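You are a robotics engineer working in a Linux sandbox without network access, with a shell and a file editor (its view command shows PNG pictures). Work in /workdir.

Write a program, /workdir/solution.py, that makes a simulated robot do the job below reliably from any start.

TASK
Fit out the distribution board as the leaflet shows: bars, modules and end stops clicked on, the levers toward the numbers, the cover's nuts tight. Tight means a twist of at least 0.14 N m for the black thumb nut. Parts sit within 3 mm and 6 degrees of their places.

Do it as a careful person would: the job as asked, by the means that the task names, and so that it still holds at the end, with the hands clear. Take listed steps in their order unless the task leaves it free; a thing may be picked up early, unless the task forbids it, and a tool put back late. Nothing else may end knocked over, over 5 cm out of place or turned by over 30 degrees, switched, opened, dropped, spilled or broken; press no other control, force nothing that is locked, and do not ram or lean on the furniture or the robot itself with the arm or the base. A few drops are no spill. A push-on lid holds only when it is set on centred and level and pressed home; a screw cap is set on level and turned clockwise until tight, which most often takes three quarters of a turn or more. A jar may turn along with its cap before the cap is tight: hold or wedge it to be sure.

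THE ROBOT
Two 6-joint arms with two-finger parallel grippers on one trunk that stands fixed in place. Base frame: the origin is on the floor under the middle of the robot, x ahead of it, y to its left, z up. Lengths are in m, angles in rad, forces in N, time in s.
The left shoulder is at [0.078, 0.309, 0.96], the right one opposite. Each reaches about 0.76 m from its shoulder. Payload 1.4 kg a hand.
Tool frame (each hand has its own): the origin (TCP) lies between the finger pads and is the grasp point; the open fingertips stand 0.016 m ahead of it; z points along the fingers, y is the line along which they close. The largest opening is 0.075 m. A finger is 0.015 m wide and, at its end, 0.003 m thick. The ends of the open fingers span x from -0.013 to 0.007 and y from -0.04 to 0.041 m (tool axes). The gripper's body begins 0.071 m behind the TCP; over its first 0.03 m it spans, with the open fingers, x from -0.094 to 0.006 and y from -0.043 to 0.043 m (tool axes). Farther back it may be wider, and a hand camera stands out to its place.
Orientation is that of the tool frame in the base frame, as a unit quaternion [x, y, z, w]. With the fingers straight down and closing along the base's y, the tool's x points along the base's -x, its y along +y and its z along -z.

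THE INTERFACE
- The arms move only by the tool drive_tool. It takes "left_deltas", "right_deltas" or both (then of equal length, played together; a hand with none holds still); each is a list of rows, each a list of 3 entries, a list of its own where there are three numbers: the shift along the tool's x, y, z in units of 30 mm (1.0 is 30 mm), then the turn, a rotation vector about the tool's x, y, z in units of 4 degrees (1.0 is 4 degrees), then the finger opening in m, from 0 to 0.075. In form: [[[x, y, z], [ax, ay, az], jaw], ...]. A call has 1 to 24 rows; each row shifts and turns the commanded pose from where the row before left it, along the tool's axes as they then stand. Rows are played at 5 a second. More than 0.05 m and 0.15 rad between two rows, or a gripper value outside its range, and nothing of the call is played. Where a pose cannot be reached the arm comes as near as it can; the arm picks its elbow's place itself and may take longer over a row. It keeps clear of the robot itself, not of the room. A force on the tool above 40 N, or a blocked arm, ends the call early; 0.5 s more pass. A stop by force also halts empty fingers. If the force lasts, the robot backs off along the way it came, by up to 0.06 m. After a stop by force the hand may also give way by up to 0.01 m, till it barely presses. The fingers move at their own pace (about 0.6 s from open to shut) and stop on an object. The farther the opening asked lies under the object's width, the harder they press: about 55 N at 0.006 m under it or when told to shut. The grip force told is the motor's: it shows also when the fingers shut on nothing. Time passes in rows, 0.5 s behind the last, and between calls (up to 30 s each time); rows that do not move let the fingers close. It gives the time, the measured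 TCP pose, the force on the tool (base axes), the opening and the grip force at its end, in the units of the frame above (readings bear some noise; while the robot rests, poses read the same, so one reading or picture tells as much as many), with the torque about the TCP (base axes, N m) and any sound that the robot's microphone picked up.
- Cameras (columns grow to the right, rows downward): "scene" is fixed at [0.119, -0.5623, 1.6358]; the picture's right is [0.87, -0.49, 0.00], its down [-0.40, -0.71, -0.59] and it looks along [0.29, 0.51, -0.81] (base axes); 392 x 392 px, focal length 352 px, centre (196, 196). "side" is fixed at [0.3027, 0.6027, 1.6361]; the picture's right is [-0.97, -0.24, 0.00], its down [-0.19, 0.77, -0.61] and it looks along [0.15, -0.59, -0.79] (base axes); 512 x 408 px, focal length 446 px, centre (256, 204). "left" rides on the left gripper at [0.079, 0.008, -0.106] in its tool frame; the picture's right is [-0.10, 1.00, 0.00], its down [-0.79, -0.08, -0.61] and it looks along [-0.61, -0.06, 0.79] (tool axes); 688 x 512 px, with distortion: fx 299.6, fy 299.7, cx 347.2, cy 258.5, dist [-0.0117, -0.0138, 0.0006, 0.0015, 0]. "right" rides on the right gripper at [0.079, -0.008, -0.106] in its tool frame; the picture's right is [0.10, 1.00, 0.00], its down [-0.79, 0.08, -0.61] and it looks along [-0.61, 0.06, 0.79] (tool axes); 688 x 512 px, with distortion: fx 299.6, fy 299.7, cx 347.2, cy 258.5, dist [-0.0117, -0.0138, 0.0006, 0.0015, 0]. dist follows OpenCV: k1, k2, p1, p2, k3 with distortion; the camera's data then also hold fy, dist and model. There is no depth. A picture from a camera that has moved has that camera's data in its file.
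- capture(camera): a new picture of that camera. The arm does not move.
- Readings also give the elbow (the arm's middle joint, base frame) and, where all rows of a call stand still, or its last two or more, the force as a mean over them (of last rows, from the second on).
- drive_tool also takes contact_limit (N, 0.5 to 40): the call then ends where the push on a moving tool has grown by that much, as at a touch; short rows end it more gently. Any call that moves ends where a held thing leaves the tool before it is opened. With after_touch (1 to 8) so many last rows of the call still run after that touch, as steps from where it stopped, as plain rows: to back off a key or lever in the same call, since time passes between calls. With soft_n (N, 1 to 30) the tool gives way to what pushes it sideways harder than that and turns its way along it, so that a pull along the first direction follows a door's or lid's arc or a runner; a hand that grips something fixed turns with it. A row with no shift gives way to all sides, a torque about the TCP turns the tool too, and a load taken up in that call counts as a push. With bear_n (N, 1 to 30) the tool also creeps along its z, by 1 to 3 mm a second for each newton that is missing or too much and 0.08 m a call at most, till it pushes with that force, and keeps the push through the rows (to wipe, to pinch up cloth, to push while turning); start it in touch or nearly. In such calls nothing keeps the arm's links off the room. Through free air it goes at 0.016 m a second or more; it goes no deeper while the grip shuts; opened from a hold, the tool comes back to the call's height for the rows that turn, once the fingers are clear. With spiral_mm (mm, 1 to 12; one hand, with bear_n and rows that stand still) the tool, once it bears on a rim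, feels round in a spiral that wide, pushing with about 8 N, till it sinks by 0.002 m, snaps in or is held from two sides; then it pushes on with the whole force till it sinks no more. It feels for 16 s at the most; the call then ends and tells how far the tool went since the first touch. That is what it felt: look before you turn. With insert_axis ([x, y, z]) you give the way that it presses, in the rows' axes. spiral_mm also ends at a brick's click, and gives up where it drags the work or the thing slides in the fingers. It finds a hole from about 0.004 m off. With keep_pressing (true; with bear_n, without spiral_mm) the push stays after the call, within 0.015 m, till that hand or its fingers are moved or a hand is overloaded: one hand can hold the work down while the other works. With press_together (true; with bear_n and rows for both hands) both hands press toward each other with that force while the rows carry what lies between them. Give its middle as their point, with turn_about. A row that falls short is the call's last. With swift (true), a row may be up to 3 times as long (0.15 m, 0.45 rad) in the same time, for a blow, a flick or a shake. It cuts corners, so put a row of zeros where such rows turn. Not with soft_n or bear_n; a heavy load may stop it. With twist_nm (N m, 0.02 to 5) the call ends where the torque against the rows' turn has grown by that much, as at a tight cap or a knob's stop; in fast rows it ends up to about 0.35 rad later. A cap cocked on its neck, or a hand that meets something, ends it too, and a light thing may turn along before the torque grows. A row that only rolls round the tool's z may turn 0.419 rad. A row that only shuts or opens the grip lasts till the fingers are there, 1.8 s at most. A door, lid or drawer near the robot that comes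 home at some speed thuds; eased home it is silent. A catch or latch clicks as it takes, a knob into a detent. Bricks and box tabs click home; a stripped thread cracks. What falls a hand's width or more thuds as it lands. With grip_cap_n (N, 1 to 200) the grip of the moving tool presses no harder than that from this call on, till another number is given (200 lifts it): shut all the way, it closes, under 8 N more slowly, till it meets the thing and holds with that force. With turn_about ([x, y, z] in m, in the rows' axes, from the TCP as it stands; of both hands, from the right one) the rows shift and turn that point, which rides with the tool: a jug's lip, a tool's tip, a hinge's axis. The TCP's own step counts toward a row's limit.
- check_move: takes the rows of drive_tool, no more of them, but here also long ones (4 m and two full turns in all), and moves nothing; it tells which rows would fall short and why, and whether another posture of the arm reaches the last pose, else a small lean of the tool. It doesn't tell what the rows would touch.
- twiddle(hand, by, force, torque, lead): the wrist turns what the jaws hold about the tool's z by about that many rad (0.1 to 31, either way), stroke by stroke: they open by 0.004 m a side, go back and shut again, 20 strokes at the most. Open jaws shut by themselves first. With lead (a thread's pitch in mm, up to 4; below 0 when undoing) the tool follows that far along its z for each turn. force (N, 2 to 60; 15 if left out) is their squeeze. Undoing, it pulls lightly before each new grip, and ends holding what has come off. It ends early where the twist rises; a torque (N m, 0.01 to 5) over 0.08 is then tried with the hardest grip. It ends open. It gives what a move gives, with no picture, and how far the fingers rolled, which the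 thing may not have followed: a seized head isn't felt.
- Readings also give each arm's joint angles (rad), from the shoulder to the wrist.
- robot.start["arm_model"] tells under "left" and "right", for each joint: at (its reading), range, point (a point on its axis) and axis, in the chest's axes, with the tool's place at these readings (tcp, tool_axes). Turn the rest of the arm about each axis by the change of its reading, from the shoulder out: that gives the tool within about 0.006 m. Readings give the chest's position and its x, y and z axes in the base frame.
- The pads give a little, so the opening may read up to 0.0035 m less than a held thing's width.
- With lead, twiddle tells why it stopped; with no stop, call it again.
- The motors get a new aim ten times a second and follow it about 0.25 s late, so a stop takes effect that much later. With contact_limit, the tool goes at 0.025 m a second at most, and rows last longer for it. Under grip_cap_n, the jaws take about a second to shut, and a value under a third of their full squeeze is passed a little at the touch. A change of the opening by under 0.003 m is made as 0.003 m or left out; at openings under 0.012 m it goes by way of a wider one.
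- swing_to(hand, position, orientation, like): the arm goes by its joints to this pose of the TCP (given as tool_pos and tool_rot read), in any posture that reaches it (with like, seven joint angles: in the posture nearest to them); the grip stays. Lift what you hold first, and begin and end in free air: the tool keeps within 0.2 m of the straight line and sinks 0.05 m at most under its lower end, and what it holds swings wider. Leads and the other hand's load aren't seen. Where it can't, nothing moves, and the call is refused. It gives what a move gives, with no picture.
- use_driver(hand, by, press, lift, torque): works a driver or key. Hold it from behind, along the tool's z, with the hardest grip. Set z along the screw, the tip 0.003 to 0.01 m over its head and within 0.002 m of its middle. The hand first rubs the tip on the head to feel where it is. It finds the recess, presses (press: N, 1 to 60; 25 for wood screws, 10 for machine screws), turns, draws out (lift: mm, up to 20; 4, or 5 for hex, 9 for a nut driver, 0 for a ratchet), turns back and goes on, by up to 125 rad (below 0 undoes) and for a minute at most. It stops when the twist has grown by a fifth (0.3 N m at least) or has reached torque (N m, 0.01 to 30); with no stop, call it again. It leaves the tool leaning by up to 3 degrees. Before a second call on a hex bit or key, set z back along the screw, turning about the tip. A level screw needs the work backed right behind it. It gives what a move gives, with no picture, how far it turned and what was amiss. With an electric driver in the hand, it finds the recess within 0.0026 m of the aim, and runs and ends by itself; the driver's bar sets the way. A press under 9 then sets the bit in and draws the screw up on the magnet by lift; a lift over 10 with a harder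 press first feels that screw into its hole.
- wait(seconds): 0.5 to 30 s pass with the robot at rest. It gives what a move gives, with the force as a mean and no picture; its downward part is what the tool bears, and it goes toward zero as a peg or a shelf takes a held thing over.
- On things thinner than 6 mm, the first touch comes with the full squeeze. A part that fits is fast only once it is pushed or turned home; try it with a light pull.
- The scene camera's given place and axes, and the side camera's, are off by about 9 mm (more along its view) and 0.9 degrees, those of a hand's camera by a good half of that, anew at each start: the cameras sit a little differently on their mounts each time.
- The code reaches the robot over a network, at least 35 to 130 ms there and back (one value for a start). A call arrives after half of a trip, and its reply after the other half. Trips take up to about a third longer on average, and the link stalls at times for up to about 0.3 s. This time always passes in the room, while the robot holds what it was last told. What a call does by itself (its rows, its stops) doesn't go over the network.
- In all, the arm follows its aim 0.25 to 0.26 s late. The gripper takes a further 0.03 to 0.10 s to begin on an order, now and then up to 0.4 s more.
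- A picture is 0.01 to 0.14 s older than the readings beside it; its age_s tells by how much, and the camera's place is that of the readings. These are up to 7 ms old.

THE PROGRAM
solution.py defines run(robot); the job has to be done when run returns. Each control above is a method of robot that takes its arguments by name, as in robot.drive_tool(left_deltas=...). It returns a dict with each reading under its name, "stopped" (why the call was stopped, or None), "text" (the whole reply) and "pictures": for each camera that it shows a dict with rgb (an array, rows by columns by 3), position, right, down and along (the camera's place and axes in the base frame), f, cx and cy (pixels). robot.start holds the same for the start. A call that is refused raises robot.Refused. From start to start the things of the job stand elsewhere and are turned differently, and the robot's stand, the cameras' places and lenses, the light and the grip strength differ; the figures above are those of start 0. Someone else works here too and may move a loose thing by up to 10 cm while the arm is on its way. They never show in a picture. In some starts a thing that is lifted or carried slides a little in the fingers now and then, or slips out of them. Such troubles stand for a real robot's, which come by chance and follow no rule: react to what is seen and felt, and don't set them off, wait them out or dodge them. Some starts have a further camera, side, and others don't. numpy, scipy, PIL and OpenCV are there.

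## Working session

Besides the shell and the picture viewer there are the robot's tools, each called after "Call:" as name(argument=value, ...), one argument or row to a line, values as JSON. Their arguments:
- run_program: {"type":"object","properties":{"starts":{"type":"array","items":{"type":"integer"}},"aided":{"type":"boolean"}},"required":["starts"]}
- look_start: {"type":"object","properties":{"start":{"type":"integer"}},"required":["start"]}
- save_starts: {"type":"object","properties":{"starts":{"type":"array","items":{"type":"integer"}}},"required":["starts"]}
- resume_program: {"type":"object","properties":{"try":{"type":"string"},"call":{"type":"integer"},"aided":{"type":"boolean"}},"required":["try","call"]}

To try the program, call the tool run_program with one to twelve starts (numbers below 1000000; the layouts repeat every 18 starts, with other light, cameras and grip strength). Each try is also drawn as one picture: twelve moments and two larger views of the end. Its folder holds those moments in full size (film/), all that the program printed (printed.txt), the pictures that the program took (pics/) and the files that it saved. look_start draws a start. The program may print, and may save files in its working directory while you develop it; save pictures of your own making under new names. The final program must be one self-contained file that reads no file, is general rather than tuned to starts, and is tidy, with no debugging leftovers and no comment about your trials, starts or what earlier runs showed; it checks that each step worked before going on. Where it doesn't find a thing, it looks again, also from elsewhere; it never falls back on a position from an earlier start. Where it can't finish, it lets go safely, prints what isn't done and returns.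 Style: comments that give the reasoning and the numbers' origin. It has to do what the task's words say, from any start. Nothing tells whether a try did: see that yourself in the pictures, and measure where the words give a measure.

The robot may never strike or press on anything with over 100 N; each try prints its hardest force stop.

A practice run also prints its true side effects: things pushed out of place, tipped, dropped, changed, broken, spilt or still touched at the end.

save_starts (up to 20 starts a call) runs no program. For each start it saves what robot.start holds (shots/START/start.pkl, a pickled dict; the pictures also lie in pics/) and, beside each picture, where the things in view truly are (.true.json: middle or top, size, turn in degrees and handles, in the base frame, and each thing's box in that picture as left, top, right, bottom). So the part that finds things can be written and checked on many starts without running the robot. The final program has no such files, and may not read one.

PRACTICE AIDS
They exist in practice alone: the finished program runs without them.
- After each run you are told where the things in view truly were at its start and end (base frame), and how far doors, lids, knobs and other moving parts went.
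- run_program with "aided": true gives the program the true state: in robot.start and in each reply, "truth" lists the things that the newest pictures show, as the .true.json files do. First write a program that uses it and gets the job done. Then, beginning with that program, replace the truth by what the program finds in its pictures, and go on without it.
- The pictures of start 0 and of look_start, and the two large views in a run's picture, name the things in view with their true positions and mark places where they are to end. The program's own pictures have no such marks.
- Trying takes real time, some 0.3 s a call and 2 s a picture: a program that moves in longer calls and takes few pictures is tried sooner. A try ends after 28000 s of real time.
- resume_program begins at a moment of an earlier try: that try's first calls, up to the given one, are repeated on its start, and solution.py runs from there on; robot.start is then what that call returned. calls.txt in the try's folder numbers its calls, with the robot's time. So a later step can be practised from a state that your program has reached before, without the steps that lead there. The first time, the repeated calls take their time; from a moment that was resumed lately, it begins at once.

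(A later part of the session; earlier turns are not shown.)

```bash
cd /workdir; cat src/n_actions.py
```

```text
# ---------------------------------------------------------------------------
# Taking, moving and setting down
# ---------------------------------------------------------------------------
HOME = np.array([-0.5, 0.1, 1.68, 1.35, 1.58, -0.3])  # beside the table, out of the other arm's way
SQUEEZE = 10 * MM  # the jaws are told so much under a thing's width; from 6 mm on that gives the full grip


def look(scene, arm):
    """A new picture, which corrects the arm's calibration and tells how its load sits."""
    view = scene.view(arm)
    found = scene.anchor(view)
    if DEBUG: print('   anchor %.2f/%d' % (found.score, found.count), found.twist[:3] / MM, found.twist[3:] / DEG)
    if arm.held:
        scene.locate_held(view)
    if DEBUG: debug_picture(scene, view)
    return view


def obstacles_for(scene, arm):
    return scene.others(arm.held) + arm.other.bodies()


def travel(scene, arm, T):
    if arm.adrift:
        arm.regain_track()
    arm.follow(route(arm, T, obstacles_for(scene, arm)))


def hover(scene, arm, T):
    """Go to where the hand is just clear above the pose T, and look."""
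    go_home(scene, arm.other)
    travel(scene, arm, above(arm, T, obstacles_for(scene, arm)))
    return look(scene, arm)


def go_home(scene, arm):
    if norm(arm.q - HOME) > 0.15:
        travel(scene, arm, scene.calibration.tool(arm.side, HOME))


def rise(scene, arm):
    """Go straight up until hand and load are clear."""
    arm.follow(arm.line(above(arm, arm.tool(), obstacles_for(scene, arm)), 8 * MM))


def descend(arm, T, careful=False):
    """Come straight down to a pose, after moving over it."""
    over = raised(arm, T, max(0.0, apply(arm.tool(), PAD)[2] - apply(T, PAD)[2]))
    if careful:
        arm.settle(over, 0.8 * MM, tries=3)
    arm.follow(arm.line(over, 8 * MM) * (not careful) + arm.line(T, 8 * MM, over), free=False)


def differ(A, B, shift, turn):
    """Whether two poses are more than so many mm or degrees apart."""
    way = twist_between(A, B)
    return norm(way[:3]) > shift * MM or norm(way[3:]) > turn * DEG


def find_again(scene, view, thing, doubt=3.0):
    """Measure a thing from close by. Gives whether it is still near enough to where the plan had it."""
    before = thing.T
    if colour_match(view, thing, scene.others(thing))[1] < 0.2:  # it is hidden from here
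        return True
    if scene.locate(view, thing, doubt, 1.3 * doubt) < (0.9 if doubt > 2 else 0.45) and scene.locate(view, thing, 10, 15) < 1.25:
        scene.things.remove(thing)
        raise Trouble("the %s is not where it was" % thing.kind.name)
    return not differ(before, thing.T, 6, 7)


def grip(arm, thing, step):
    """Shut the jaws. Gives whether they hold something of the right width; the pads give by up to 3.5 mm."""
    arm.set_jaw(max(0.0, step.width - SQUEEZE))
    if DEBUG: print('   closed %.1f on %.1f' % (arm.width / MM, step.width / MM), 'miss', (inv(thing.T @ step.grasp @ leaning(step.lean)) @ arm.tool())[:3, 3] / MM)
    if not -4 * MM < arm.width - step.width < 3 * MM:
        arm.set_jaw(step.width + step.room)
        return False
    # The flat jaws have turned the thing square to them and pushed it to their middle.
    held = inv(arm.tool()) @ thing.T
    across, pads = held[:3, :3] @ step.grasp[:3, 1], apply(held @ step.grasp, PAD)
    turn = unit(cross(across, Y)) * math.acos(min(1.0, across[1]))
    arm.held, arm.grip = thing, twisted(held, np.concatenate([-pads[1] * Y, turn]), pads)
    arm.first_grip, arm.grip_doubt = arm.grip, 2.5 if step.lean else 0.8 if thing.flat else 1.5
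    arm.holding, arm.closed, thing.flat = step.width, arm.width, False
    return True


def let_go(arm, room):
    arm.held = None
    arm.set_jaw(arm.holding + room)


def pick(scene, thing, step, *_):
    arm, grasp = step.arm, step.grasp @ leaning(step.lean)
    arm.jaw = min(step.width + step.room, WIDE_OPEN)
    if not find_again(scene, hover(scene, arm, thing.T @ grasp), thing):
        return
    descend(arm, thing.T @ grasp, step.room < AMPLE_ROOM or step.lean or not thing.flat)
    if not find_again(scene, look(scene, arm), thing, 1.5):
        rise(scene, arm)
        return
    T = thing.T @ grasp
    arm.settle(T, 1.2 * MM, tries=5, height=0.7)
    miss = apply(arm.tool(), PAD) - apply(T, PAD)
    if miss[2] > 4.5 * MM or norm(miss) > 7 * MM:
        raise Trouble("the fingers do not get round the %s" % thing.kind.name)
    # For a flat thing the fingertips are let rest on the table, so that they get all of its height.
    if height_of(hand_at(arm.side, T, arm.jaw)) < 2.5 * MM:
        arm.follow([arm.motors(shifted(T, -1.5 * MM * Z))], free=False)
    if not grip(arm, thing, step):
        raise Trouble("the jaws have missed the %s" % thing.kind.name)
    rise(scene, arm)
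    look(scene, arm)


def set_down(scene, thing, step, *_):
    arm = step.arm
    hover(scene, arm, step.T @ inv(arm.grip))
    T = step.T @ inv(arm.grip)
    descend(arm, shifted(T, (lacking_height(hand_at(arm.side, T, arm.width)) - 2.5 * MM) * Z))
    if thing.middle()[2] - apply(step.T, thing.shape.middle)[2] > MOST_DROP + 6 * MM:
        raise Trouble("the %s does not get down to the table" % thing.kind.name)
    let_go(arm, step.room)
    thing.T, thing.flat = step.T, True
    rise(scene, arm)
    find_again(scene, look(scene, arm), thing)


def hand_over(scene, thing, offer, take, *_):
    giver, taker = offer.arm, take.arm
    go_home(scene, taker)
    travel(scene, giver, offer.T @ offer.grasp)
    look(scene, giver)
    if differ(inv(offer.grasp), giver.grip, 4, 6):
        return
    taker.jaw = min(take.width + take.room, WIDE_OPEN)
    travel(scene, taker, thing.T @ take.grasp @ pose(-0.04 * Z))
    # The two arms' calibrations may disagree by some millimetres, so the taker goes by its own pictures.
    for back, doubt in ((0.018, 4.0), (0.0, 1.5)):
        view = look(scene, taker)
        if scene.locate(view, thing, doubt, 0.6 * doubt) < 1.0 and back:
            scene.locate_offered(view)
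            if differ(inv(offer.grasp), giver.grip, 6, 6):
                return
        T = thing.T @ take.grasp
        start = T @ pose(apply(inv(T), taker.tool()[:3, 3])[2] * Z)
        taker.follow(taker.line(start, 8 * MM) + taker.line(T @ pose(-back * Z), 8 * MM, start))
    taker.settle(T, 1.2 * MM, tries=3, height=1.0)
    taken = grip(taker, thing, take)
    leaver = giver if taken else taker
    if taken:
        let_go(giver, offer.room)
    leaver.follow(leaver.line(leaver.tool() @ pose(-0.04 * Z), 10 * MM))
    go_home(scene, leaver)
    if not taken:
        raise Trouble("the %s hand has missed the %s" % (taker.name, thing.kind.name))
    look(scene, taker)


def drag(scene, thing, step, *_):
    """Draw a thing along with a fingertip pressed on it: rubber holds better on the thing than that does on wood."""
    arm, shift = step.arm, step.T[:3, 3] - thing.T[:3, 3]
    arm.jaw = 0.0
    if not find_again(scene, hover(scene, arm, thing.T @ step.grasp), thing):
        return
    T = thing.T @ step.grasp
    descend(arm, T, True)
    force = 6 * (0.4 * unit(shift) - Z)
    path = arm.line(shifted(T, 1.1 * shift), 6 * MM, T)  # the thing lags by about a tenth
    commands = arm.lead([arm.q] * 2 + path + path[-1:] * 2)
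    play({arm: [q + share * arm.push(q, force, FINGERTIP) for q, share in zip(commands, [0.5] + [1] * (len(path) + 1) + [0.5, 0])]})
    thing.T = step.T
    rise(scene, arm)
    view = look(scene, arm)
    scene.locate(view, thing, 10, 15)
    find_again(scene, view, thing)


# ---------------------------------------------------------------------------
# Fitting
# ---------------------------------------------------------------------------
# How far over its seat a part first meets its counterpart and how far down it is led before it is pressed (mm), how
# hard it is pressed (N), and whether it clicks. The rail's clips take at about 14 N, those of the bars at about 21 N.
Fitting = namedtuple("Fitting", "depth lowest force clicks")
ASIDE = 4 * MM  # so far from its neighbour a part comes down, to be led against that only just over the rail


def fitting_of(thing):
    others = {ENTRY: Fitting(22, -2, 8, False), BUSBAR: Fitting(7.4, -2, 12, False), COVER: Fitting(14, -2, 8, False),
              NUT: Fitting(4, 1.5, 5, False)}
    return Fitting(5.5, -2, 24, True) if is_bar(thing) else others.get(thing.shape, Fitting(5, -2, 22, True))


def free_side(scene, seat):
    """The direction along the rail from the part next to a seat to that seat; zero if it has no neighbour."""
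    ways = [seat[:3, 3] - other.T[:3, 3] for other in scene.things if other.fitted]
    return next((unit(way) for way in ways if abs(way[2]) < 1 * MM and norm(way) < 0.04), np.zeros(3))


def press(arm, force, point):
    """Push with a point of the tool and ease off again."""
    shares, more = (0.2, 0.4, 0.6, 0.8, 1, 1, 1, 0.6, 0.3, 0.1), arm.push(arm.q, force, point)
    arm.lag.fade(len(shares), 0)
    with contextlib.suppress(Trouble):  # the joints' friction adds to the force reading and may set off the robot's stop
        play({arm: [arm.q + share * more for share in shares]})


def press_home(scene, arm, thing):
    """Press on the top of a part that lies in its seat with the shut fingertips, until it clicks."""
    arm.set_jaw(0.0)
    T = shifted(arm.tool(), apply(thing.T, thing.shape.high[2] * Z) - apply(arm.tool(), FINGERTIP))
    descend(arm, shifted(T, 5 * MM * Z), True)
    arm.settle(shifted(T, 5 * MM * Z), 1 * MM, FINGERTIP, 4)
    arm.follow(arm.line(shifted(T, -2 * MM * Z), 4 * MM), free=False)
    for force in (24, 28):
        if not arm.clicked:
            press(arm, -force * Z, FINGERTIP)
    rise(scene, arm)


class Search:
    """Where the way in may truly lie, as chances on a grid round the seat (mm). The camera tells distances worst, so
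    the doubt is longest along its view. Each try that fails rules out its surroundings."""

    CELL, CATCH = 0.25, 1.2  # the parts find their way from so far off

    def __init__(self, ray):
        self.places = np.moveaxis(np.mgrid[-24:25, -24:25], 0, -1) * self.CELL
        level = unit(ray[:2])
        along, across = self.places @ level, self.places @ (level[1], -level[0])
        self.chance = np.exp(-0.5 * ((along / (0.8 + 1.2 * norm(unit(ray)[:2]))) ** 2 + across ** 2))
        self.heights, self.felt = along * ray[2] / max(norm(ray[:2]), 0.5 * abs(ray[2])), []

    def aim(self):
        chance = self.chance
        if self.felt:  # a part that meets the rim early is farther from the camera than it seemed
            chance = chance * np.exp(-0.5 * ((self.heights - np.median(self.felt)) / 1.2) ** 2)
        best = cv2.GaussianBlur(chance, (0, 0), 0.8 / self.CELL).argmax()
        return np.append(self.places.reshape(-1, 2)[best], 0) * MM

    def tried(self, place, early):
        self.chance *= 1 - 0.8 * np.exp(-(np.linalg.norm(self.places - place, axis=2) / self.CATCH) ** 4)
        self.felt += [early] if -1.5 < early < 4 else []


def fit_in(scene, thing, step, *_):
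    arm, seat, how, free = step.arm, step.T, fitting_of(thing), free_side(scene, step.T)

    def tool_at(offset, height):
        return shifted(seat, offset + height * MM * Z) @ inv(arm.grip)

    def miss():
        return (thing.T[:3, 3] - seat[:3, 3]) / MM

    # What has clicked on cannot be taken off again, so this is the time to make sure of its colour and its way round.
    if scene.reconsider([hover(scene, arm, tool_at(ASIDE * free, 0))], thing, 0.15):
        arm.grip = arm.first_grip = inv(arm.tool()) @ thing.T
        return
    if differ(inv(step.grasp), arm.grip, 2.5, 4):
        return
    descend(arm, tool_at(ASIDE * free, how.depth + 5), True)
    search, down, arm.clicked = Search(thing.middle() - (arm.tool() @ arm.mount)[:3, 3]), 2.0, False
    for attempt in range(12):
        if attempt % (2 if how.clicks else 3) == 0:
            look(scene, arm)
            if differ(inv(step.grasp), arm.grip, 4, 8):
                rise(scene, arm)
                return
        aim, foot = search.aim(), arm.grip[:3, 3]
        over = tool_at(aim + 0.25 * ASIDE * free, how.depth + 3)
        if arm.settle(over, (0.9 if how.clicks else 0.6) * MM, foot, 4) > 5 * MM:
            raise Trouble("something is in the way of the %s" % thing.kind.name)
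        if DEBUG: print('   hover', where(arm, seat))
        # A part on the rail is led against its neighbour and leant on that while it is pressed: that is its place.
        arm.follow(arm.line(tool_at(aim - 0.6 * ASIDE * free, how.lowest), 4 * MM, over), free=False)
        if DEBUG: print('   lowered', where(arm, seat), 'aim', (seat[:3, :3].T @ aim / MM)[:2].round(1))
        search.tried(miss()[:2], miss()[2] - how.depth)
        if how.clicks or miss()[2] < 7:
            press(arm, -how.force * Z - 2.5 * free, foot)
            if DEBUG: print('   pressed', where(arm, seat), arm.clicked)
            if arm.clicked or (is_bar(thing) or not how.clicks) and miss()[2] < down and norm(miss()[:2]) < 4:
                break
            down = np.clip(miss()[2] - how.depth + 2, down, 4)  # the rim tells how far off the heights are
        arm.follow(arm.line(over, 6 * MM))
    else:
        raise Trouble("the %s does not go in" % thing.kind.name)
    if thing.shape is NUT:
        catch_thread(arm, thing)
    let_go(arm, TIGHT_ROOM)
    thing.T = seat = pose(seat[:3, 3], rz(heading(seat)))
    rise(scene, arm)
    score = scene.locate(look(scene, arm), thing, 2, 2)
    if DEBUG: print('   rests', (inv(seat) @ thing.T)[:3, 3] / MM, rotvec((inv(seat) @ thing.T)[:3, :3]) / DEG, '%.2f' % score)
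    seen = score > 0.9 and not differ(seat, thing.T, 3, 180 if thing.shape is NUT else 6)
    if is_bar(thing) and seen and not arm.clicked:  # it may be down on its pegs and still click only once it is let go
        press_home(scene, arm, Body(thing.shape, seat))
        if DEBUG: print('   * pressed home', arm.clicked)
    # A click says that a part is home. The others have to be seen there.
    if arm.clicked if how.clicks else seen:
        thing.T, thing.fitted = seat, True


ACTIONS = {"pick": pick, "set down": set_down, "offer": hand_over, "drag": drag, "fit": fit_in}


# ---------------------------------------------------------------------------
# Tightening the nuts. An upright hand hardly reaches the studs, so the hand
# may be tilted and then circles the nut.
# ---------------------------------------------------------------------------
NUT_WIDTH, NUT_ROOM = 22 * MM, 10 * MM
TURN_STEP = 7.2 * DEG
NUT_GRIP = 55  # N; the pads then slip round the nut at about 0.5 N m, which spares the thread
TIGHT = 0.22  # N m; a margin on the 0.14 asked for


def catch_thread(arm, nut):
    """Turn a nut a little before it is let go, so that the fingers cannot lift it off again."""
    tools = [twisted(arm.tool(), np.concatenate([np.zeros(3), -k * TURN_STEP * Z]), nut.middle()) for k in range(1, 4)]
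    with contextlib.suppress(Trouble):
        arm.follow([arm.motors(T) for T in tools], free=False)


def best_stroke(scene, nut, doubt):
    """An arm and its poses, in the nut's frame, for a long clockwise stroke with the hand as upright as it can be."""
    angles, options, obstacles = -np.arange(round(2 * math.pi / TURN_STEP)) * TURN_STEP, [], scene.others(nut)
    for tilt in np.arange(-50, 51, 10) * DEG:
        # A corner of a tilted fingertip comes lower, so such a hand grips higher.
        grasps = poses((10 + 2 * abs(tilt)) * MM * Z, turns(2, angles) @ ry(tilt) @ DOWN) @ pose(MM * X - PAD)
        tools = shifted(nut.T, (seat_of(scene, (0, 0, POST_TOP + 3))[2, 3] - nut.T[2, 3]) * Z) @ grasps
        for arm in scene.arms:
            room = arm.calibration.rough_motors(arm.side, tools)[1]
            good = [free > 0.15 and clearance(hand_at(arm.side, T, NUT_WIDTH + NUT_ROOM), obstacles, 2 * MM) > 1.5 * MM
                    for T, free in zip(tools, room)]
            for first, count in itertools.product(range(len(angles)), range(5, 24, 2)):
                part = np.arange(first, first + count + 1) % len(angles)
                if all(good[k] for k in part):
                    cost = 13 / count + abs(tilt) + 6 * max(0, 0.45 - room[part].min()) ** 2 + doubt * np.random.random()
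                    options.append((cost, arm, grasps[part]))
    if not options:
        raise Trouble("no hand can turn the nut")
    return min(options, key=lambda entry: entry[0])[1:]


def turn_once(arm, nut, stroke):
    """Grip the nut, turn it and let go. Gives whether it resisted, and how far it was turned."""
    path = [arm.motors(nut.T @ grasp) for grasp in stroke]
    if arm.settle(nut.T @ stroke[0], 1.5 * MM, tries=4, height=0.7) > 4 * MM:
        raise Trouble("the fingers do not get round the nut")
    try:
        arm.set_jaw(NUT_WIDTH - SQUEEZE, grip_cap_n=NUT_GRIP)
        if abs(arm.width - NUT_WIDTH) > 4 * MM:
            raise Trouble("the jaws have missed the nut")
        stopped = arm.follow(path[1:], free=False, twist_nm=TIGHT)["stopped"]
        reached = np.linalg.norm(path - arm.q, axis=1).argmin()
        if DEBUG: print('   * twist %.2f' % (arm.torque + cross(arm.tool()[:3, 3] - nut.middle(), arm.force))[2], reached, 'z %.2f' % ((nut.T[2, 3] - TABLE_Z) / MM - 70), 'hand', apply(inv(nut.T) @ arm.tool(), PAD) / MM, arm.force, 'w %.1f' % (arm.width / MM), truth_of(arm, nut, 'nut'))
    finally:
        arm.set_jaw(NUT_WIDTH + NUT_ROOM, grip_cap_n=200)
    if arm.adrift:
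        arm.regain_track()
    arm.follow(path[:max(reached, 1)][::-1])
    return "torque" in (stopped or ""), reached * TURN_STEP


def tighten(scene, nut, doubt):
    """Turn a nut down stroke by stroke until it stands firm."""
    arm, stroke = best_stroke(scene, nut, doubt)
    if DEBUG: print('PLAN stroke', arm.name, (len(stroke) - 1) * 7.2, 'tilt %.0f' % (math.acos(-stroke[0][2, 2]) / DEG))
    down = seat_of(scene, (0, 0, POST_TOP + 3))[2, 3]
    arm.jaw = NUT_WIDTH + NUT_ROOM
    hover(scene, arm, nut.T @ stroke[0])
    descend(arm, nut.T @ stroke[0], True)
    firm, strokes_left = 0, 2 * math.pi * (THREAD / PITCH + 3) / (TURN_STEP * (len(stroke) - 1))
    # Friction in the joints can pass for resistance once, so it has to be felt again, and more often while the count
    # of turns says that the nut is not yet down.
    while firm < (2 if nut.T[2, 3] < down + 0.3 * MM else 4):
        if strokes_left < 0:
            raise Trouble("the nut does not get tight")
        resisted, angle = turn_once(arm, nut, stroke)
        firm, strokes_left = (firm + 1) * resisted, strokes_left - 1
        nut.T = shifted(nut.T, -min(angle / (2 * math.pi) * PITCH * MM, nut.T[2, 3] - down) * Z)
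    rise(scene, arm)
    seen = Thing(nut.kind, shifted(nut.T, (down - nut.T[2, 3]) * Z))
    found = fit(look(scene, arm), [seen], scene.others(nut), TABLE, seen.middle(), spread((0.7, 0.7, 3), 0.5))
    if DEBUG: print('   * nut ends', found.twist[:3] / MM, '%.2f' % found.score)
    if found.twist[2] > 3 * MM:  # one picture tells its height to about 1.5 mm
        nut.T = shifted(seen.T, found.twist[2] * Z)
        raise Trouble("the nut is not down on the cover")
    nut.T = seen.T
```

```bash
cd /workdir; cat src/o_job.py src/l_plan.py
```

```text
# ---------------------------------------------------------------------------
# The job
# ---------------------------------------------------------------------------
# Joint angles, the same for both arms, from which the hands' cameras see the whole table from several sides.
SURVEY = np.array([(0.06, 0.34, 1.5, 1.37, 1.42, 0.03), (0.18, 0.58, 1.33, 1.1, 2.0, -1.75), (0.55, 0.41, 1.66, 0.84, 2.26, -1.88),
                   (0.38, 0.45, 1.45, 1.25, 1.6, 0.6), (0.08, 0.72, 1.19, 1.26, 0.9, 1.82), (-0.31, 0.68, 1.44, 0.73, 0.97, 1.93)])
MOST_TROUBLES, MOST_ACTIONS = 8, 30  # for one part


def move_both(scene, q):
    play({arm: [q, q] for arm in scene.arms})


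def calibrate_cameras(scene):
    for q in SURVEY:
        move_both(scene, q)
        shots = []
        for jaw in (WIDE_OPEN, 0.04, 0.012):
            for arm in scene.arms:
                arm.jaw = jaw
            play({arm: [q] * 3 for arm in scene.arms})
            shots.append([(arm.picture(), arm.width) for arm in scene.arms])
        with contextlib.suppress(Trouble):
            for arm, own in zip(scene.arms, zip(*shots)):
                calibrate_camera(arm, own)
            return
    raise Trouble("the hands' cameras do not show the fingers")


def survey(scene, vary=0.0):
    """Look over the whole table and find every loose thing. With `vary` (rad) it looks from other places."""
    views = []
    # The first two joints vary only outward and upward, which keeps the hands off each other and off the parts.
    for q in SURVEY + vary * (np.random.default_rng().uniform(-1, 1, SURVEY.shape) - (1, 1, 0, 0, 0, 0)):
        move_both(scene, q)
        views.append([scene.view(arm) for arm in scene.arms])
    move_both(scene, HOME)
    views = [view for k in (0, 3, 4, 2, 5, 1) for view in views[k]]  # those that show the base best come first
    first = not scene.fixtures
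    if first:
        scene.calibrate(views)
    for view in views:
        scene.anchor(view)
    if first:
        scene.find_fixtures(views)
    scene.find_things(views, tumbled=not first)
    if DEBUG: print('SURVEY', *['%s %s %s%.2f' % (t.kind.name, t.middle(), '' if t.flat else 'PROPPED ', t.score) for t in scene.things if not t.fitted], 'missing %s' % [k for k in KINDS if scene.missing(KINDS[k])], sep='\n  ')


def choose(scene, kind, seat):
    """The loose thing of a kind for a seat: the one in hand, else the leftmost for a seat on the left."""
    loose = [thing for thing in scene.things if thing.kind is kind and not thing.fitted]
    side = 1 if seat[1, 3] > scene.base.T[1, 3] else -1
    return max(loose, key=lambda thing: side * thing.middle()[1] + any(arm.held is thing for arm in scene.arms), default=None)


def advance(scene, thing, seat, doubt, park=False, away_from=None):
    """Do the next step that brings a thing nearer to its seat or, to park it, to a free place. Gives that step's verb."""
    if DEBUG: save_state('a%d' % scene.arms[0].robot.n, scene, scene.arms[0].robot)
    planner = Planner(scene, thing, doubt, away_from=away_from)
    steps, cost = planner.plan(seat, park)
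    if not steps and not np.isfinite(planner.starts()[0]).any():
        step = planner.drag()
        blocker = not step and not park and blocker_of(scene, thing)
        if blocker:
            put_aside(scene, blocker, doubt, thing)
            return "clear"
        steps = [step for step in [step or planner.drag(0)] if step]
    if not steps:
        raise Trouble("there is no way to bring the %s to its seat" % thing.kind.name)
    if DEBUG: print('PLAN', thing.kind.name, show_steps(steps), '%.1f' % cost, 't=%.0f call %d cpu %.0f' % (scene.arms[0].robot.t, scene.arms[0].robot.n, time.process_time()))
    ACTIONS[steps[0].verb](scene, thing, *steps)
    return steps[0].verb


def put_aside(scene, thing, doubt, away_from=None):
    seat = seat_of(scene, dict(SEATS)[thing.kind.name])
    for _ in range(6):
        if advance(scene, thing, seat, doubt, True, away_from) == "set down" and thing.flat:
            return
    raise Trouble("the %s cannot be put aside" % thing.kind.name)


def in_the_way(scene, wanted):
    """A thing other than the wanted one that is in a hand or lies in the base; or None."""
    held = [arm.held for arm in scene.arms if arm.held]
    strays = [thing for thing in scene.things if not thing.fitted and thing.shape is not COVER and overlap(thing, scene.base) > 0.5]
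    return next((thing for thing in held or strays if thing is not wanted), None)


def recover(scene):
    """After a trouble: forget what has been dropped and get the hands clear."""
    for arm in scene.arms:
        if arm.has_lost():
            scene.things.remove(arm.held)
            arm.held = None
    for arm in scene.arms:
        with contextlib.suppress(Trouble):
            if height_of(arm.bodies()) < 0.08:
                rise(scene, arm)


def install(scene, kind, seat):
    """Bring one part to its seat, whatever happens on the way. Gives whether it is there."""
    thing, troubles, surveys = None, 0, 0
    for _ in range(MOST_ACTIONS):
        try:
            thing, doubt = thing if thing and thing.fitted else choose(scene, kind, seat), min(0.3 * troubles, 1.0)
            stray = in_the_way(scene, thing)
            if thing and thing.fitted:
                if thing.shape is NUT:
                    tighten(scene, thing, doubt)
                return True
            if stray:
                put_aside(scene, stray, doubt)
            elif thing:
                advance(scene, thing, seat, doubt)
            else:
                for arm in scene.arms:
                    go_home(scene, arm)
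                survey(scene, min(0.08 * surveys, 0.16))
                surveys += 1
        except Trouble as trouble:
            print("%s: %s" % (kind.name, trouble))
            troubles += 1
            recover(scene)
            if troubles % 3 == 0 and not any(arm.held for arm in scene.arms):  # perhaps things are not as believed
                scene.things = [known for known in scene.things if known.fitted or troubles < 6 and known.flat and known is not thing]
        if troubles > MOST_TROUBLES or surveys > 4:
            break
    return False


def begin(scene):
    """Get to know the cameras, the arms and the table. Gives whether that worked."""
    for attempt in range(4):
        try:
            calibrate_cameras(scene)
            survey(scene, min(0.08 * attempt, 0.16))
            return True
        except Trouble as trouble:
            print("looking round: %s" % trouble)
    return False


def leave(scene):
    """Put down whatever is still in a hand, and take the hands away."""
    for arm in scene.arms:
        for doubt in (0.0, 0.5, 1.0):
            try:
                if arm.held:
                    put_aside(scene, arm.held, doubt)
                go_home(scene, arm)
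            except Trouble as trouble:
                print("leaving: %s" % trouble)
                recover(scene)
        if arm.held:  # no set-down could be planned: lower it until it touches
            with contextlib.suppress(Trouble):
                arm.follow(arm.line(shifted(arm.tool(), -(height_of(arm.bodies()) + 3 * MM) * Z), 8 * MM), False, contact_limit=12)
                let_go(arm, JAW_ROOM)
                rise(scene, arm)


def run(robot):
    scene, to_do = Scene(robot), list(SEATS)
    if begin(scene):
        while to_do and install(scene, KINDS[to_do[0][0]], seat_of(scene, to_do[0][1])):
            to_do.pop(0)
    leave(scene)
    print("Not done: %s." % ", ".join(name for name, _ in to_do) if to_do else "The board is fitted out and closed.")


# ---------------------------------------------------------------------------
# Planning a thing's way to its seat. A thing may lie on its side, or where
# only one arm reaches, so it may have to be set down or handed over on the way.
# ---------------------------------------------------------------------------
JAW_ROOM = 12 * MM  # how much wider than the thing the jaws are when they come and go
TIGHT_ROOM = 5 * MM  # the same in the board and wherever else there is little space
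AMPLE_ROOM = 20 * MM  # and where there is plenty: far out, the hand comes down up to 5 mm off
SET_DOWN_COST, HAND_OVER_COST = 1.0, 1.2
MOST_DROP = 5 * MM
MEETING = np.array([0.38, 0.0, TABLE_Z + 0.2])  # where the hands meet: high enough to clear the board with either

# One move of a plan: what to do with which arm, the thing's pose then, the tool's pose in the thing's frame,
# the thing's width between the jaws, how much wider these are when open, and how they lean until they shut.
Step = namedtuple("Step", "verb arm T grasp width room lean")


def hand_spheres(tools, widths):
    """A few balls (centres, radii) round each of a stack of hands, for a quick test of two hands against each other."""
    finger = np.array([(0, 3, 10, 5), (-7, 4, -3, 11), (-12, 6, -20, 17), (-20, 10, -40, 24)])
    body = [(x, y, -75, 36) for x in (-20, -70) for y in (-20, 20)] + [(-44, 0, -130, 45), (-44, 0, -185, 50), (85, 0, -120, 38)]
    balls = np.vstack([finger, finger * (1, -1, 1, 1), body]) * MM
    centres = balls[:, :3] + widths[:, None, None] / 2 * np.outer([1] * 4 + [-1] * 4 + [0] * len(body), Y)
    return np.einsum("nij,nkj->nki", tools[:, :3, :3], centres) + tools[:, None, :3, 3], balls[:, 3]


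def lacking_height(hand):
    """How much higher a hand has to be for its fingertips and its body to stay above the table."""
    return max(0.0, 0.8 * MM - height_of(hand), 4 * MM - height_of(hand[2:]))


def leaning(angle):
    """A turn of the tool about its pads, toward one of the fingers."""
    return pose(PAD, rx(angle)) @ pose(-PAD)


class Planner:
    """Shortest chains over holds (an arm with a grasp). Reach is tested for all at once, room only where it matters."""

    def __init__(self, scene, thing, doubt=0.0, without=(), away_from=None):
        self.scene, self.thing, self.arms, self.away_from = scene, thing, scene.arms, away_from
        self.obstacles = [other for other in scene.others(thing) if other not in without]
        self.holder = next((arm for arm in self.arms if arm.held is thing), None)
        grasps = Grasps.of(thing.kind, not self.holder and bool(thing.T[2, 2] < -0.5))
        self.G, self.width, cost = grasps.T, grasps.width, grasps.cost
        if self.holder:
            self.G, self.width = np.vstack([self.G, [inv(self.holder.grip)]]), np.append(self.width, self.holder.holding)
            cost = np.append(cost, 0.0)
        self.count = len(self.G)
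        # After a failure some noise in the costs makes the next plan differ from the last.
        self.cost = np.tile(cost, 2) + doubt * np.random.default_rng().random(2 * self.count)
        if self.holder:
            self.cost[[self.count - 1, -1]] = np.inf

    def arm(self, hold):
        return self.arms[hold // self.count]

    def hand(self, hold, T, room=0.0, back=0.0):
        g = hold % self.count
        return hand_at(self.arm(hold).side, T @ self.G[g] @ pose(-back * Z), min(self.width[g] + room, WIDE_OPEN))

    def reach(self, T, care, way_out, chosen=None, lean=0.0):
        """The cost of each hold with the thing at each of a stack of poses. The hand has to get away by `way_out`
        too: straight up, or if that is negative back along its fingers. A tilted hand and a nearly straight elbow
        make for less exact work, which counts by `care`."""
        chosen = np.arange(self.count) if chosen is None else chosen
        tools = T[None] @ (self.G[chosen, None] @ leaning(lean))
        away = tools.copy()
        away[..., :3, 3] += way_out * (Z if way_out > 0 else tools[..., :3, 2])
        costs = np.full((2, self.count, len(T)), np.inf, np.float32)
        for cost, arm in zip(costs, self.arms):
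            room = np.minimum(*(arm.calibration.rough_motors(arm.side, poses_)[1] for poses_ in (tools, away)))
            tilt = np.arccos(np.clip(-tools[..., 2, 2], -1, 1))
            cost[chosen] = np.where(room > 0.1, care * tilt ** 2 + (4 + 14 * care) * np.maximum(0, 0.45 - room) ** 2, np.inf)
            if way_out < 0:  # each wrist stays on its own side, and above the things on the table
                wrist = tools[..., :3, 3] + tools[..., :3, :3] @ WRIST
                cost[chosen] += np.where((arm.side * (wrist[..., 1] - MEETING[1]) > 0.06) & (wrist[..., 2] > MEETING[2]), 0, np.inf)
        return costs.reshape(2 * self.count, len(T))

    def crowding(self, hold, hand, least):
        """A cost for the hand's nearness to other things; infinite under the least gap."""
        if lacking_height(hand) or gap(links_at(self.arm(hold).side, hand[2].T), self.obstacles, 6 * MM) < 5 * MM:
            return np.inf
        free = clearance(hand, self.obstacles, 10 * MM)
        return np.inf if free < least else 0.5 * (1 - free / (10 * MM)) ** 2

    def access(self, hold, T, lean=0.0):
        """A cost for getting the open jaws round the thing, and how much room they can have."""
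        g, side = hold % self.count, self.arm(hold).side
        tool = T @ self.G[g] @ leaning(lean)
        ways = [(JAW_ROOM, 2 if self.thing.flat else 0.8, 0.1 + abs(lean)), (TIGHT_ROOM, 0.8, 0.6 + abs(lean))]
        if self.thing.flat:  # jaws that lean leave less of a gap as seen from above, so they need the room most
            ways.insert(0, (AMPLE_ROOM, 2 if lean else 7, 0.0))
        # The arm is soft, so a fingertip that meets the base's floor some millimetres early just rests there.
        for rise, (room, least, extra) in itertools.product((0,) if self.thing.flat else (1, 3), ways):
            hand = hand_at(side, shifted(tool, rise * MM * Z), self.width[g] + room)
            if not lean or clearance(hand, [Body(self.thing.shape, T)], 2 * MM) > min(least, 2) * MM / 2:
                cost = self.crowding(hold, hand, least * MM)
                if cost < np.inf:
                    return cost + extra + 0.4 * rise + 3 * self.hidden(hold, shifted(tool, 0.025 * Z), T) ** 2, room
        return np.inf, 0.0

    def hidden(self, hold, tool, T):
        """The share of the thing that others hide from the hand's camera."""
        camera, points = (tool @ self.arm(hold).mount)[:3, 3], self.thing.shape.points
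        rays = apply(T, points[::max(1, len(points) // 20)]) - camera
        reach = np.linalg.norm(rays, axis=1)
        near = [other for other in self.obstacles if norm(other.middle() - camera) < other.shape.radius + reach.max()]
        return np.mean(cast(near, camera, rays / reach[:, None], TABLE)[0] < reach - 5 * MM)

    def starts(self):
        """The cost of taking the thing from where it lies with each hold, and the manner: the lean and the jaws' room.

        The cover lies beyond the reach of an upright hand, but its thin rib lines up with leaning jaws as they shut.
        A thing that is propped up does not need jaws that slant just as it does, either.
        """
        if self.holder:
            return np.where(np.arange(2 * self.count) == (self.arms.index(self.holder) + 1) * self.count - 1, 0.0, np.inf), None
        thing = self.thing
        most = 35 if thing.shape is COVER else 0 if thing.flat else 10
        leans = np.arange(-most, most + 1, 5) * DEG
        cost = self.cost[:, None] + np.hstack([self.reach(thing.T[None], 0.3, 0.04, lean=lean) + abs(lean) for lean in leans])
        room = np.zeros(cost.shape)
        for hold, k in zip(*np.nonzero(np.isfinite(cost))):
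            extra, room[hold, k] = self.access(hold, thing.T, leans[k])
            cost[hold, k] += extra
        return cost.min(1), [(leans[k], room[hold, k]) for hold, k in enumerate(cost.argmin(1))]

    def finishes(self, seat):
        """The cost of fitting the thing with each hold, and which of its like poses that is for.

        The bars' holders are so far off that a bar may have to lean a little until it is pressed on.
        """
        leans = (0, 4, -4, 8, -8) if is_bar(self.thing) else (0,)
        targets = np.array([seat @ turn @ pose(R=ry(lean * DEG)) for turn in self.thing.kind.same for lean in leans])
        cost = self.reach(targets, 1.2, 0.04) + np.tile(np.square(leans) / 25, len(self.thing.kind.same))
        if self.thing.shape is NUT:  # there has to be room to turn it
            cost += np.max([self.reach(targets @ pose(R=rz(angle * DEG)), 1.2, 0.01) for angle in (-30, 30)], 0)
        cost[cost > cost.min(1, keepdims=True) + 1] = np.inf
        for hold, k in zip(*np.nonzero(np.isfinite(cost))):
            # The jaws' pads give by a millimetre, so a finger that laps onto a neighbour's face would catch on it.
            least = (0.3 if hold % self.count == self.count - 1 and self.holder else 1.5) * MM
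            cost[hold, k] += self.crowding(hold, self.hand(hold, targets[k], -2 * MM), least) / 2
            if np.isfinite(cost[hold, k]):
                cost[hold, k] += self.crowding(hold, self.hand(hold, targets[k], TIGHT_ROOM), least - 1 * MM) / 2
        return cost.min(1), targets[cost.argmin(1)]

    def free_places(self):
        """Spots on the bare table that suit the left arm, the right arm or both, each with its distance to the nearest thing."""
        scene = self.scene
        low, high = scene.table_low + 0.04, np.minimum(scene.table_high - 0.04, (0.2, 0.5))
        spots = np.mgrid[low[0]:high[0]:0.015, low[1]:high[1]:0.015].reshape(2, -1).T
        spots = apply(scene.base.T, np.column_stack([spots, np.zeros(len(spots))]))
        outlines = [footprint(body) for body in self.obstacles]
        free = np.array([min(-cv2.pointPolygonTest(outline, (x, y), True) for outline in outlines) for x, y, _ in spots])
        left, right = (np.linalg.norm((spots - shoulder(side))[:, :2], axis=1) for side in (1, -1))
        usable, places = (free > 0.025) & (np.minimum(left, right) < 0.56), []
        if self.away_from:
            usable &= np.linalg.norm(spots - self.away_from.middle(), axis=1) > 0.22
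        for distance in (np.maximum(left, right), left, right) * 8:
            if usable.any():
                k = np.where(usable, np.minimum(free, 0.07) - 0.4 * np.maximum(0, distance - 0.42), -1).argmax()
                places.append((spots[k], free[k]))
                usable &= np.linalg.norm(spots - spots[k], axis=1) > 0.04
        return places

    def set_downs(self):
        """Poses on the table, the cost of each hold at each, and how far the thing would drop because the fingertips
        meet the table first. Such a hold cannot take it up again."""
        kind, places, targets = self.thing.kind, self.free_places(), [None]
        costs, drops = [np.full((2 * self.count, 1), np.inf, np.float32)], [np.zeros((2 * self.count, 1), np.float32)]
        yaws = turns(2, np.arange(0, 360, 30) * DEG)
        for rest in kind.rests[kind.shape is BUSBAR:]:  # the busbar cannot stand on its pins
            drop = np.float32([lacking_height(self.hand(g, shifted(rest, TABLE_Z * Z), JAW_ROOM)) for g in range(self.count)])
            above, drop = np.nonzero(drop < MOST_DROP)[0], np.tile(drop, 2)[:, None]
            for spot, free in places if len(above) else ():
                stack = poses(spot, yaws) @ rest
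                stack = stack[[clearance([Body(kind.shape, T)], self.obstacles, 0.012) >= 0.012 for T in stack]]
                targets += list(stack)
                costs.append(self.reach(stack, 0.3, 0.04, above) + np.float32(3 * max(0, 0.07 - free)) + drop / MOST_DROP)
                drops.append(drop.repeat(len(stack), 1))
        return targets, np.hstack(costs), np.hstack(drops)

    def hand_overs(self):
        """For each pair of a left and a right grasp, the cost of holding the thing with both, and its pose then."""
        targets = poses(MEETING, Rotation.random(400, random_state=0).as_matrix()) @ pose(-self.thing.shape.middle)
        left, right = np.split(np.hstack([self.reach(part, 0.1, -0.04) for part in np.split(targets, 8)]), 2)
        centres, radii = hand_spheres(self.G, self.width + JAW_ROOM / 2)
        costs, best = np.full((self.count, self.count), np.inf, np.float32), np.zeros((self.count, self.count), int)
        for g in range(self.count):
            free = (cdist(centres[g], centres.reshape(-1, 3)).reshape(len(radii), self.count, -1) - radii).min(2)
            free = (free - radii[:, None]).min(0)
            both = left[g] + right[free > 0]
            costs[g, free > 0] = both.min(1) + 0.3 * np.maximum(0, 1 - free[free > 0] / 0.015)
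            best[g, free > 0] = both.argmin(1)
        return costs, best, targets

    def hands_fit(self, a, b):
        """Whether each of two hands can come and go along its fingers while the other holds the thing."""
        here = np.eye(4)
        return all(clearance(self.hand(moving, here, JAW_ROOM, back), self.hand(still, here), 5 * MM) > 4 * MM
                   and clearance(self.hand(moving, here, JAW_ROOM, back), [Body(self.thing.shape, here)], 3 * MM) > 2 * MM
                   for moving, still in ((a, b), (b, a)) for back in (0, 0.015, 0.035))

    def step(self, verb, hold, T, lean=0.0, room=JAW_ROOM):
        return Step(verb, self.arm(hold), T, self.G[hold % self.count], self.width[hold % self.count], room, lean)

    def plan(self, seat, park=False):
        """The cheapest steps to the seat and their cost. To park the thing, they begin by setting it down."""
        (start, manners), n = self.starts(), self.count
        finish, seats = self.finishes(seat)
        if not (np.isfinite(start).any() and np.isfinite(finish).any()):
            return [], np.inf
        first = [] if self.holder else ["pick"]
        hold = (start + finish).argmin()
        if start[hold] + finish[hold] < start.min() + finish.min() + SET_DOWN_COST and not park:
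            return [self.step(verb, hold, self.thing.T, *manners[hold]) for verb in first] + [self.step("fit", hold, seats[hold])], (start + finish)[hold]
        places, on_table, drops = self.set_downs()
        pairs, best, meetings = self.hand_overs()
        checked = set()
        for _ in range(600):
            # Costs after 0, 1, 2 and 3 changes of hold, with the way each was reached.
            levels, ways = [start], []
            for level in range(3):
                have = np.nonzero(np.isfinite(levels[-1]))[0]
                if not len(have) or (level == 2 and np.isfinite(levels[2] + finish).any()):
                    break
                put = levels[-1][have, None] + on_table[have]
                taken = np.where(drops > 0, np.float32(np.inf), on_table) + put.min(0) + np.float32(SET_DOWN_COST)
                given = np.vstack([pairs + levels[-1][n:], pairs.T + levels[-1][:n]]) + np.float32(HAND_OVER_COST)
                if park and level == 0:
                    given[:] = np.inf
                place, giver = taken.argmin(1), given.argmin(1) + n * (np.arange(2 * n) < n)
                by_table = taken.min(1) <= given.min(1)
                ways.append((np.where(by_table, have[put.argmin(0)][place], giver), np.where(by_table, place, -1)))
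                levels.append(np.minimum(taken.min(1), given.min(1)) + self.cost)
            totals = np.array(levels) + finish
            totals[:int(park)] = np.inf
            level, hold = np.unravel_index(totals.argmin(), totals.shape)
            total, steps, sound = totals[level, hold], [self.step("fit", hold, seats[hold])], True
            if not np.isfinite(total):
                break
            for before, place in ways[:level][::-1]:
                before, place = before[hold], place[hold]
                if place >= 0:
                    steps = [self.step("set down", before, places[place]), self.step("pick", hold, places[place])] + steps
                    for key in {(before, place), (hold, place)} - checked:
                        checked.add(key)
                        T = shifted(places[place], 1.01 * drops[key] * Z)
                        extra = self.crowding(key[0], self.hand(key[0], T, JAW_ROOM), 5 * MM)
                        on_table[key] += extra
                        sound &= extra < 0.05
                else:
                    pair = min(before, hold), max(before, hold) - n
                    steps = [self.step("offer", before, meetings[best[pair]]), self.step("take", hold, meetings[best[pair]])] + steps
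                    if not self.hands_fit(before, hold):
                        pairs[pair], sound = np.inf, False
                hold = before
            if sound:
                return [self.step(verb, hold, self.thing.T, *manners[hold]) for verb in first] + steps, total
        return [], np.inf

    def slides(self):
        """Level shifts along which the thing meets nothing and stays on the table."""
        thing, scene, shifts = self.thing, self.scene, []
        lifted = Body(thing.shape, shifted(thing.T, (not thing.flat) * 2 * MM * Z))
        least = min(5 * MM, clearance([lifted], self.obstacles) - 0.5 * MM)
        for angle in np.arange(0, 360, 15) * DEG + heading(scene.base.T):
            for length in (0.01, *np.arange(0.02, 0.22, 0.02)):
                moved = Body(thing.shape, shifted(lifted.T, length * rz(angle) @ X))
                inside = [(apply(inv(scene.base.T), body.middle())[:2] - scene.table_low).min() for body in (thing, moved)]
                if clearance([moved], self.obstacles) < least or inside[1] < min(inside[0], 0.04):
                    break
                shifts.append(length * rz(angle) @ X)
        return shifts

    def finger_presses(self, arm, out):
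        """Poses of the shut hand with a fingertip on the thing's top, the best first. Rolled on its side, the hand
        can tilt farthest and so reach farthest."""
        thing, found = self.thing, []
        top = thing.middle() + Z * (1 - cast([thing], thing.middle() + Z, -Z[None], TABLE)[0][0])
        ring = [7 * MM * rz(a) @ X - 1 * MM * Z for a in np.arange(6)]
        points = [top] + [top - d * out for d in (0.008, 0.016, 0.024) if thing.shape.depth(apply(inv(thing.T), top - d * out + ring)).max() < 0]
        tips = np.vstack([apply(finger.T, finger.shape.corners) for finger in fingers_at(FINGERS, np.eye(4), 0)])
        tips = tips[tips[:, 2] > 0.016]
        for swerve, tilt, roll in itertools.product(range(-30, 31, 15), range(0, 71, 5), range(-90, 91, 45)):
            R = rz(math.atan2(out[1], out[0]) + swerve * DEG) @ ry(-tilt * DEG) @ rz(math.pi + roll * DEG) @ DOWN
            lowest = tips[tips @ R[2] < (tips @ R[2]).min() + 0.1 * MM].mean(0)
            for point in points:
                T = pose(point - R @ lowest, R)
                room = arm.calibration.rough_motors(arm.side, T)[1]
                if room > 0.1:
                    found.append((0.3 * (tilt * DEG) ** 2 + 4 * max(0, 0.45 - room) ** 2 + 10 * norm(point - top), T))
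        return [T for _, T in sorted(found, key=lambda entry: entry[0])]

    def drag(self, steady=0.6):
        """A step that draws the thing, with a fingertip pressed on its top, to where a hand can take it, or failing
        that a good way nearer; or None. Lest it tip, its foot has to reach `steady` times its height ahead."""
        thing = self.thing
        arm = min(self.arms, key=lambda arm: norm(thing.middle() - shoulder(arm.side)))
        out = (thing.middle() - shoulder(arm.side)) * (1, 1, 0)
        height, foot = apply(thing.T, thing.shape.corners)[:, 2].max() - TABLE_Z, footprint(thing)
        shifts = [shift for shift in (self.slides() if height < 0.04 else [])
                  if cv2.pointPolygonTest(foot, (thing.middle() + steady * height * unit(shift))[:2].tolist(), False) > 0]
        above = [g for g in range(self.count) if not lacking_height(self.hand(g, thing.T, JAW_ROOM))]
        if not (shifts and above):
            return None

        def free(T):
            hand = hand_at(arm.side, T, 0) + links_at(arm.side, T)
            return (arm.calibration.rough_motors(arm.side, T)[1] > 0.1 and gap(hand[2:], self.obstacles, 7 * MM) > 6 * MM
                    and clearance(hand[:2], self.obstacles, 4 * MM) > 3 * MM)

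        presses = list(itertools.islice(filter(free, self.finger_presses(arm, unit(out))), 40))
        ends = np.array([shifted(thing.T, shift) for shift in shifts])
        picks = self.cost[:, None] + self.reach(ends, 0.3, 0.04, np.array(above))
        options = []
        for shift, end, cost in zip(shifts, ends, picks.T):
            holds = [hold for hold in np.argsort(cost)[:10 if thing.flat else 60] if np.isfinite(cost[hold])]
            worth = min((cost[hold] + self.access(hold, end)[0] for hold in holds), default=np.inf)
            if worth < np.inf or norm(out + shift) < norm(out) - 0.03 and norm(out) > 0.56:
                options.append((min(worth, 10 * norm(out + shift)) + 3 * norm(shift), shift, end))
        for _, shift, end in sorted(options, key=lambda entry: entry[0]):
            for T in presses:
                if all(free(shifted(T, share * shift)) for share in np.arange(1, 0, -0.02 / norm(shift))):
                    return Step("drag", arm, end, inv(thing.T) @ T, 0.0, 0.0, 0.0)
        return None


def blocker_of(scene, thing):
    """The loose thing that most keeps the hands from another, which they can neither take nor drag; or None."""
    side = 1 if thing.middle()[1] > 0 else -1
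    way = thing.middle() + 0.07 * unit((shoulder(side) - thing.middle()) * (1, 1, 0))
    near = [other for other in scene.things if other is not thing and not other.fitted and other.shape is not COVER
            and norm(other.middle() - way) < 0.17]
    near.sort(key=lambda other: norm(other.middle() - way))
    for without in [[other] for other in near] + [near[:count] for count in range(2, len(near) + 1)]:
        planner = Planner(scene, thing, without=without)
        if np.isfinite(planner.starts()[0]).any() or planner.drag():
            return min(without, key=lambda other: norm(other.middle() - shoulder(side)))
    return None
```

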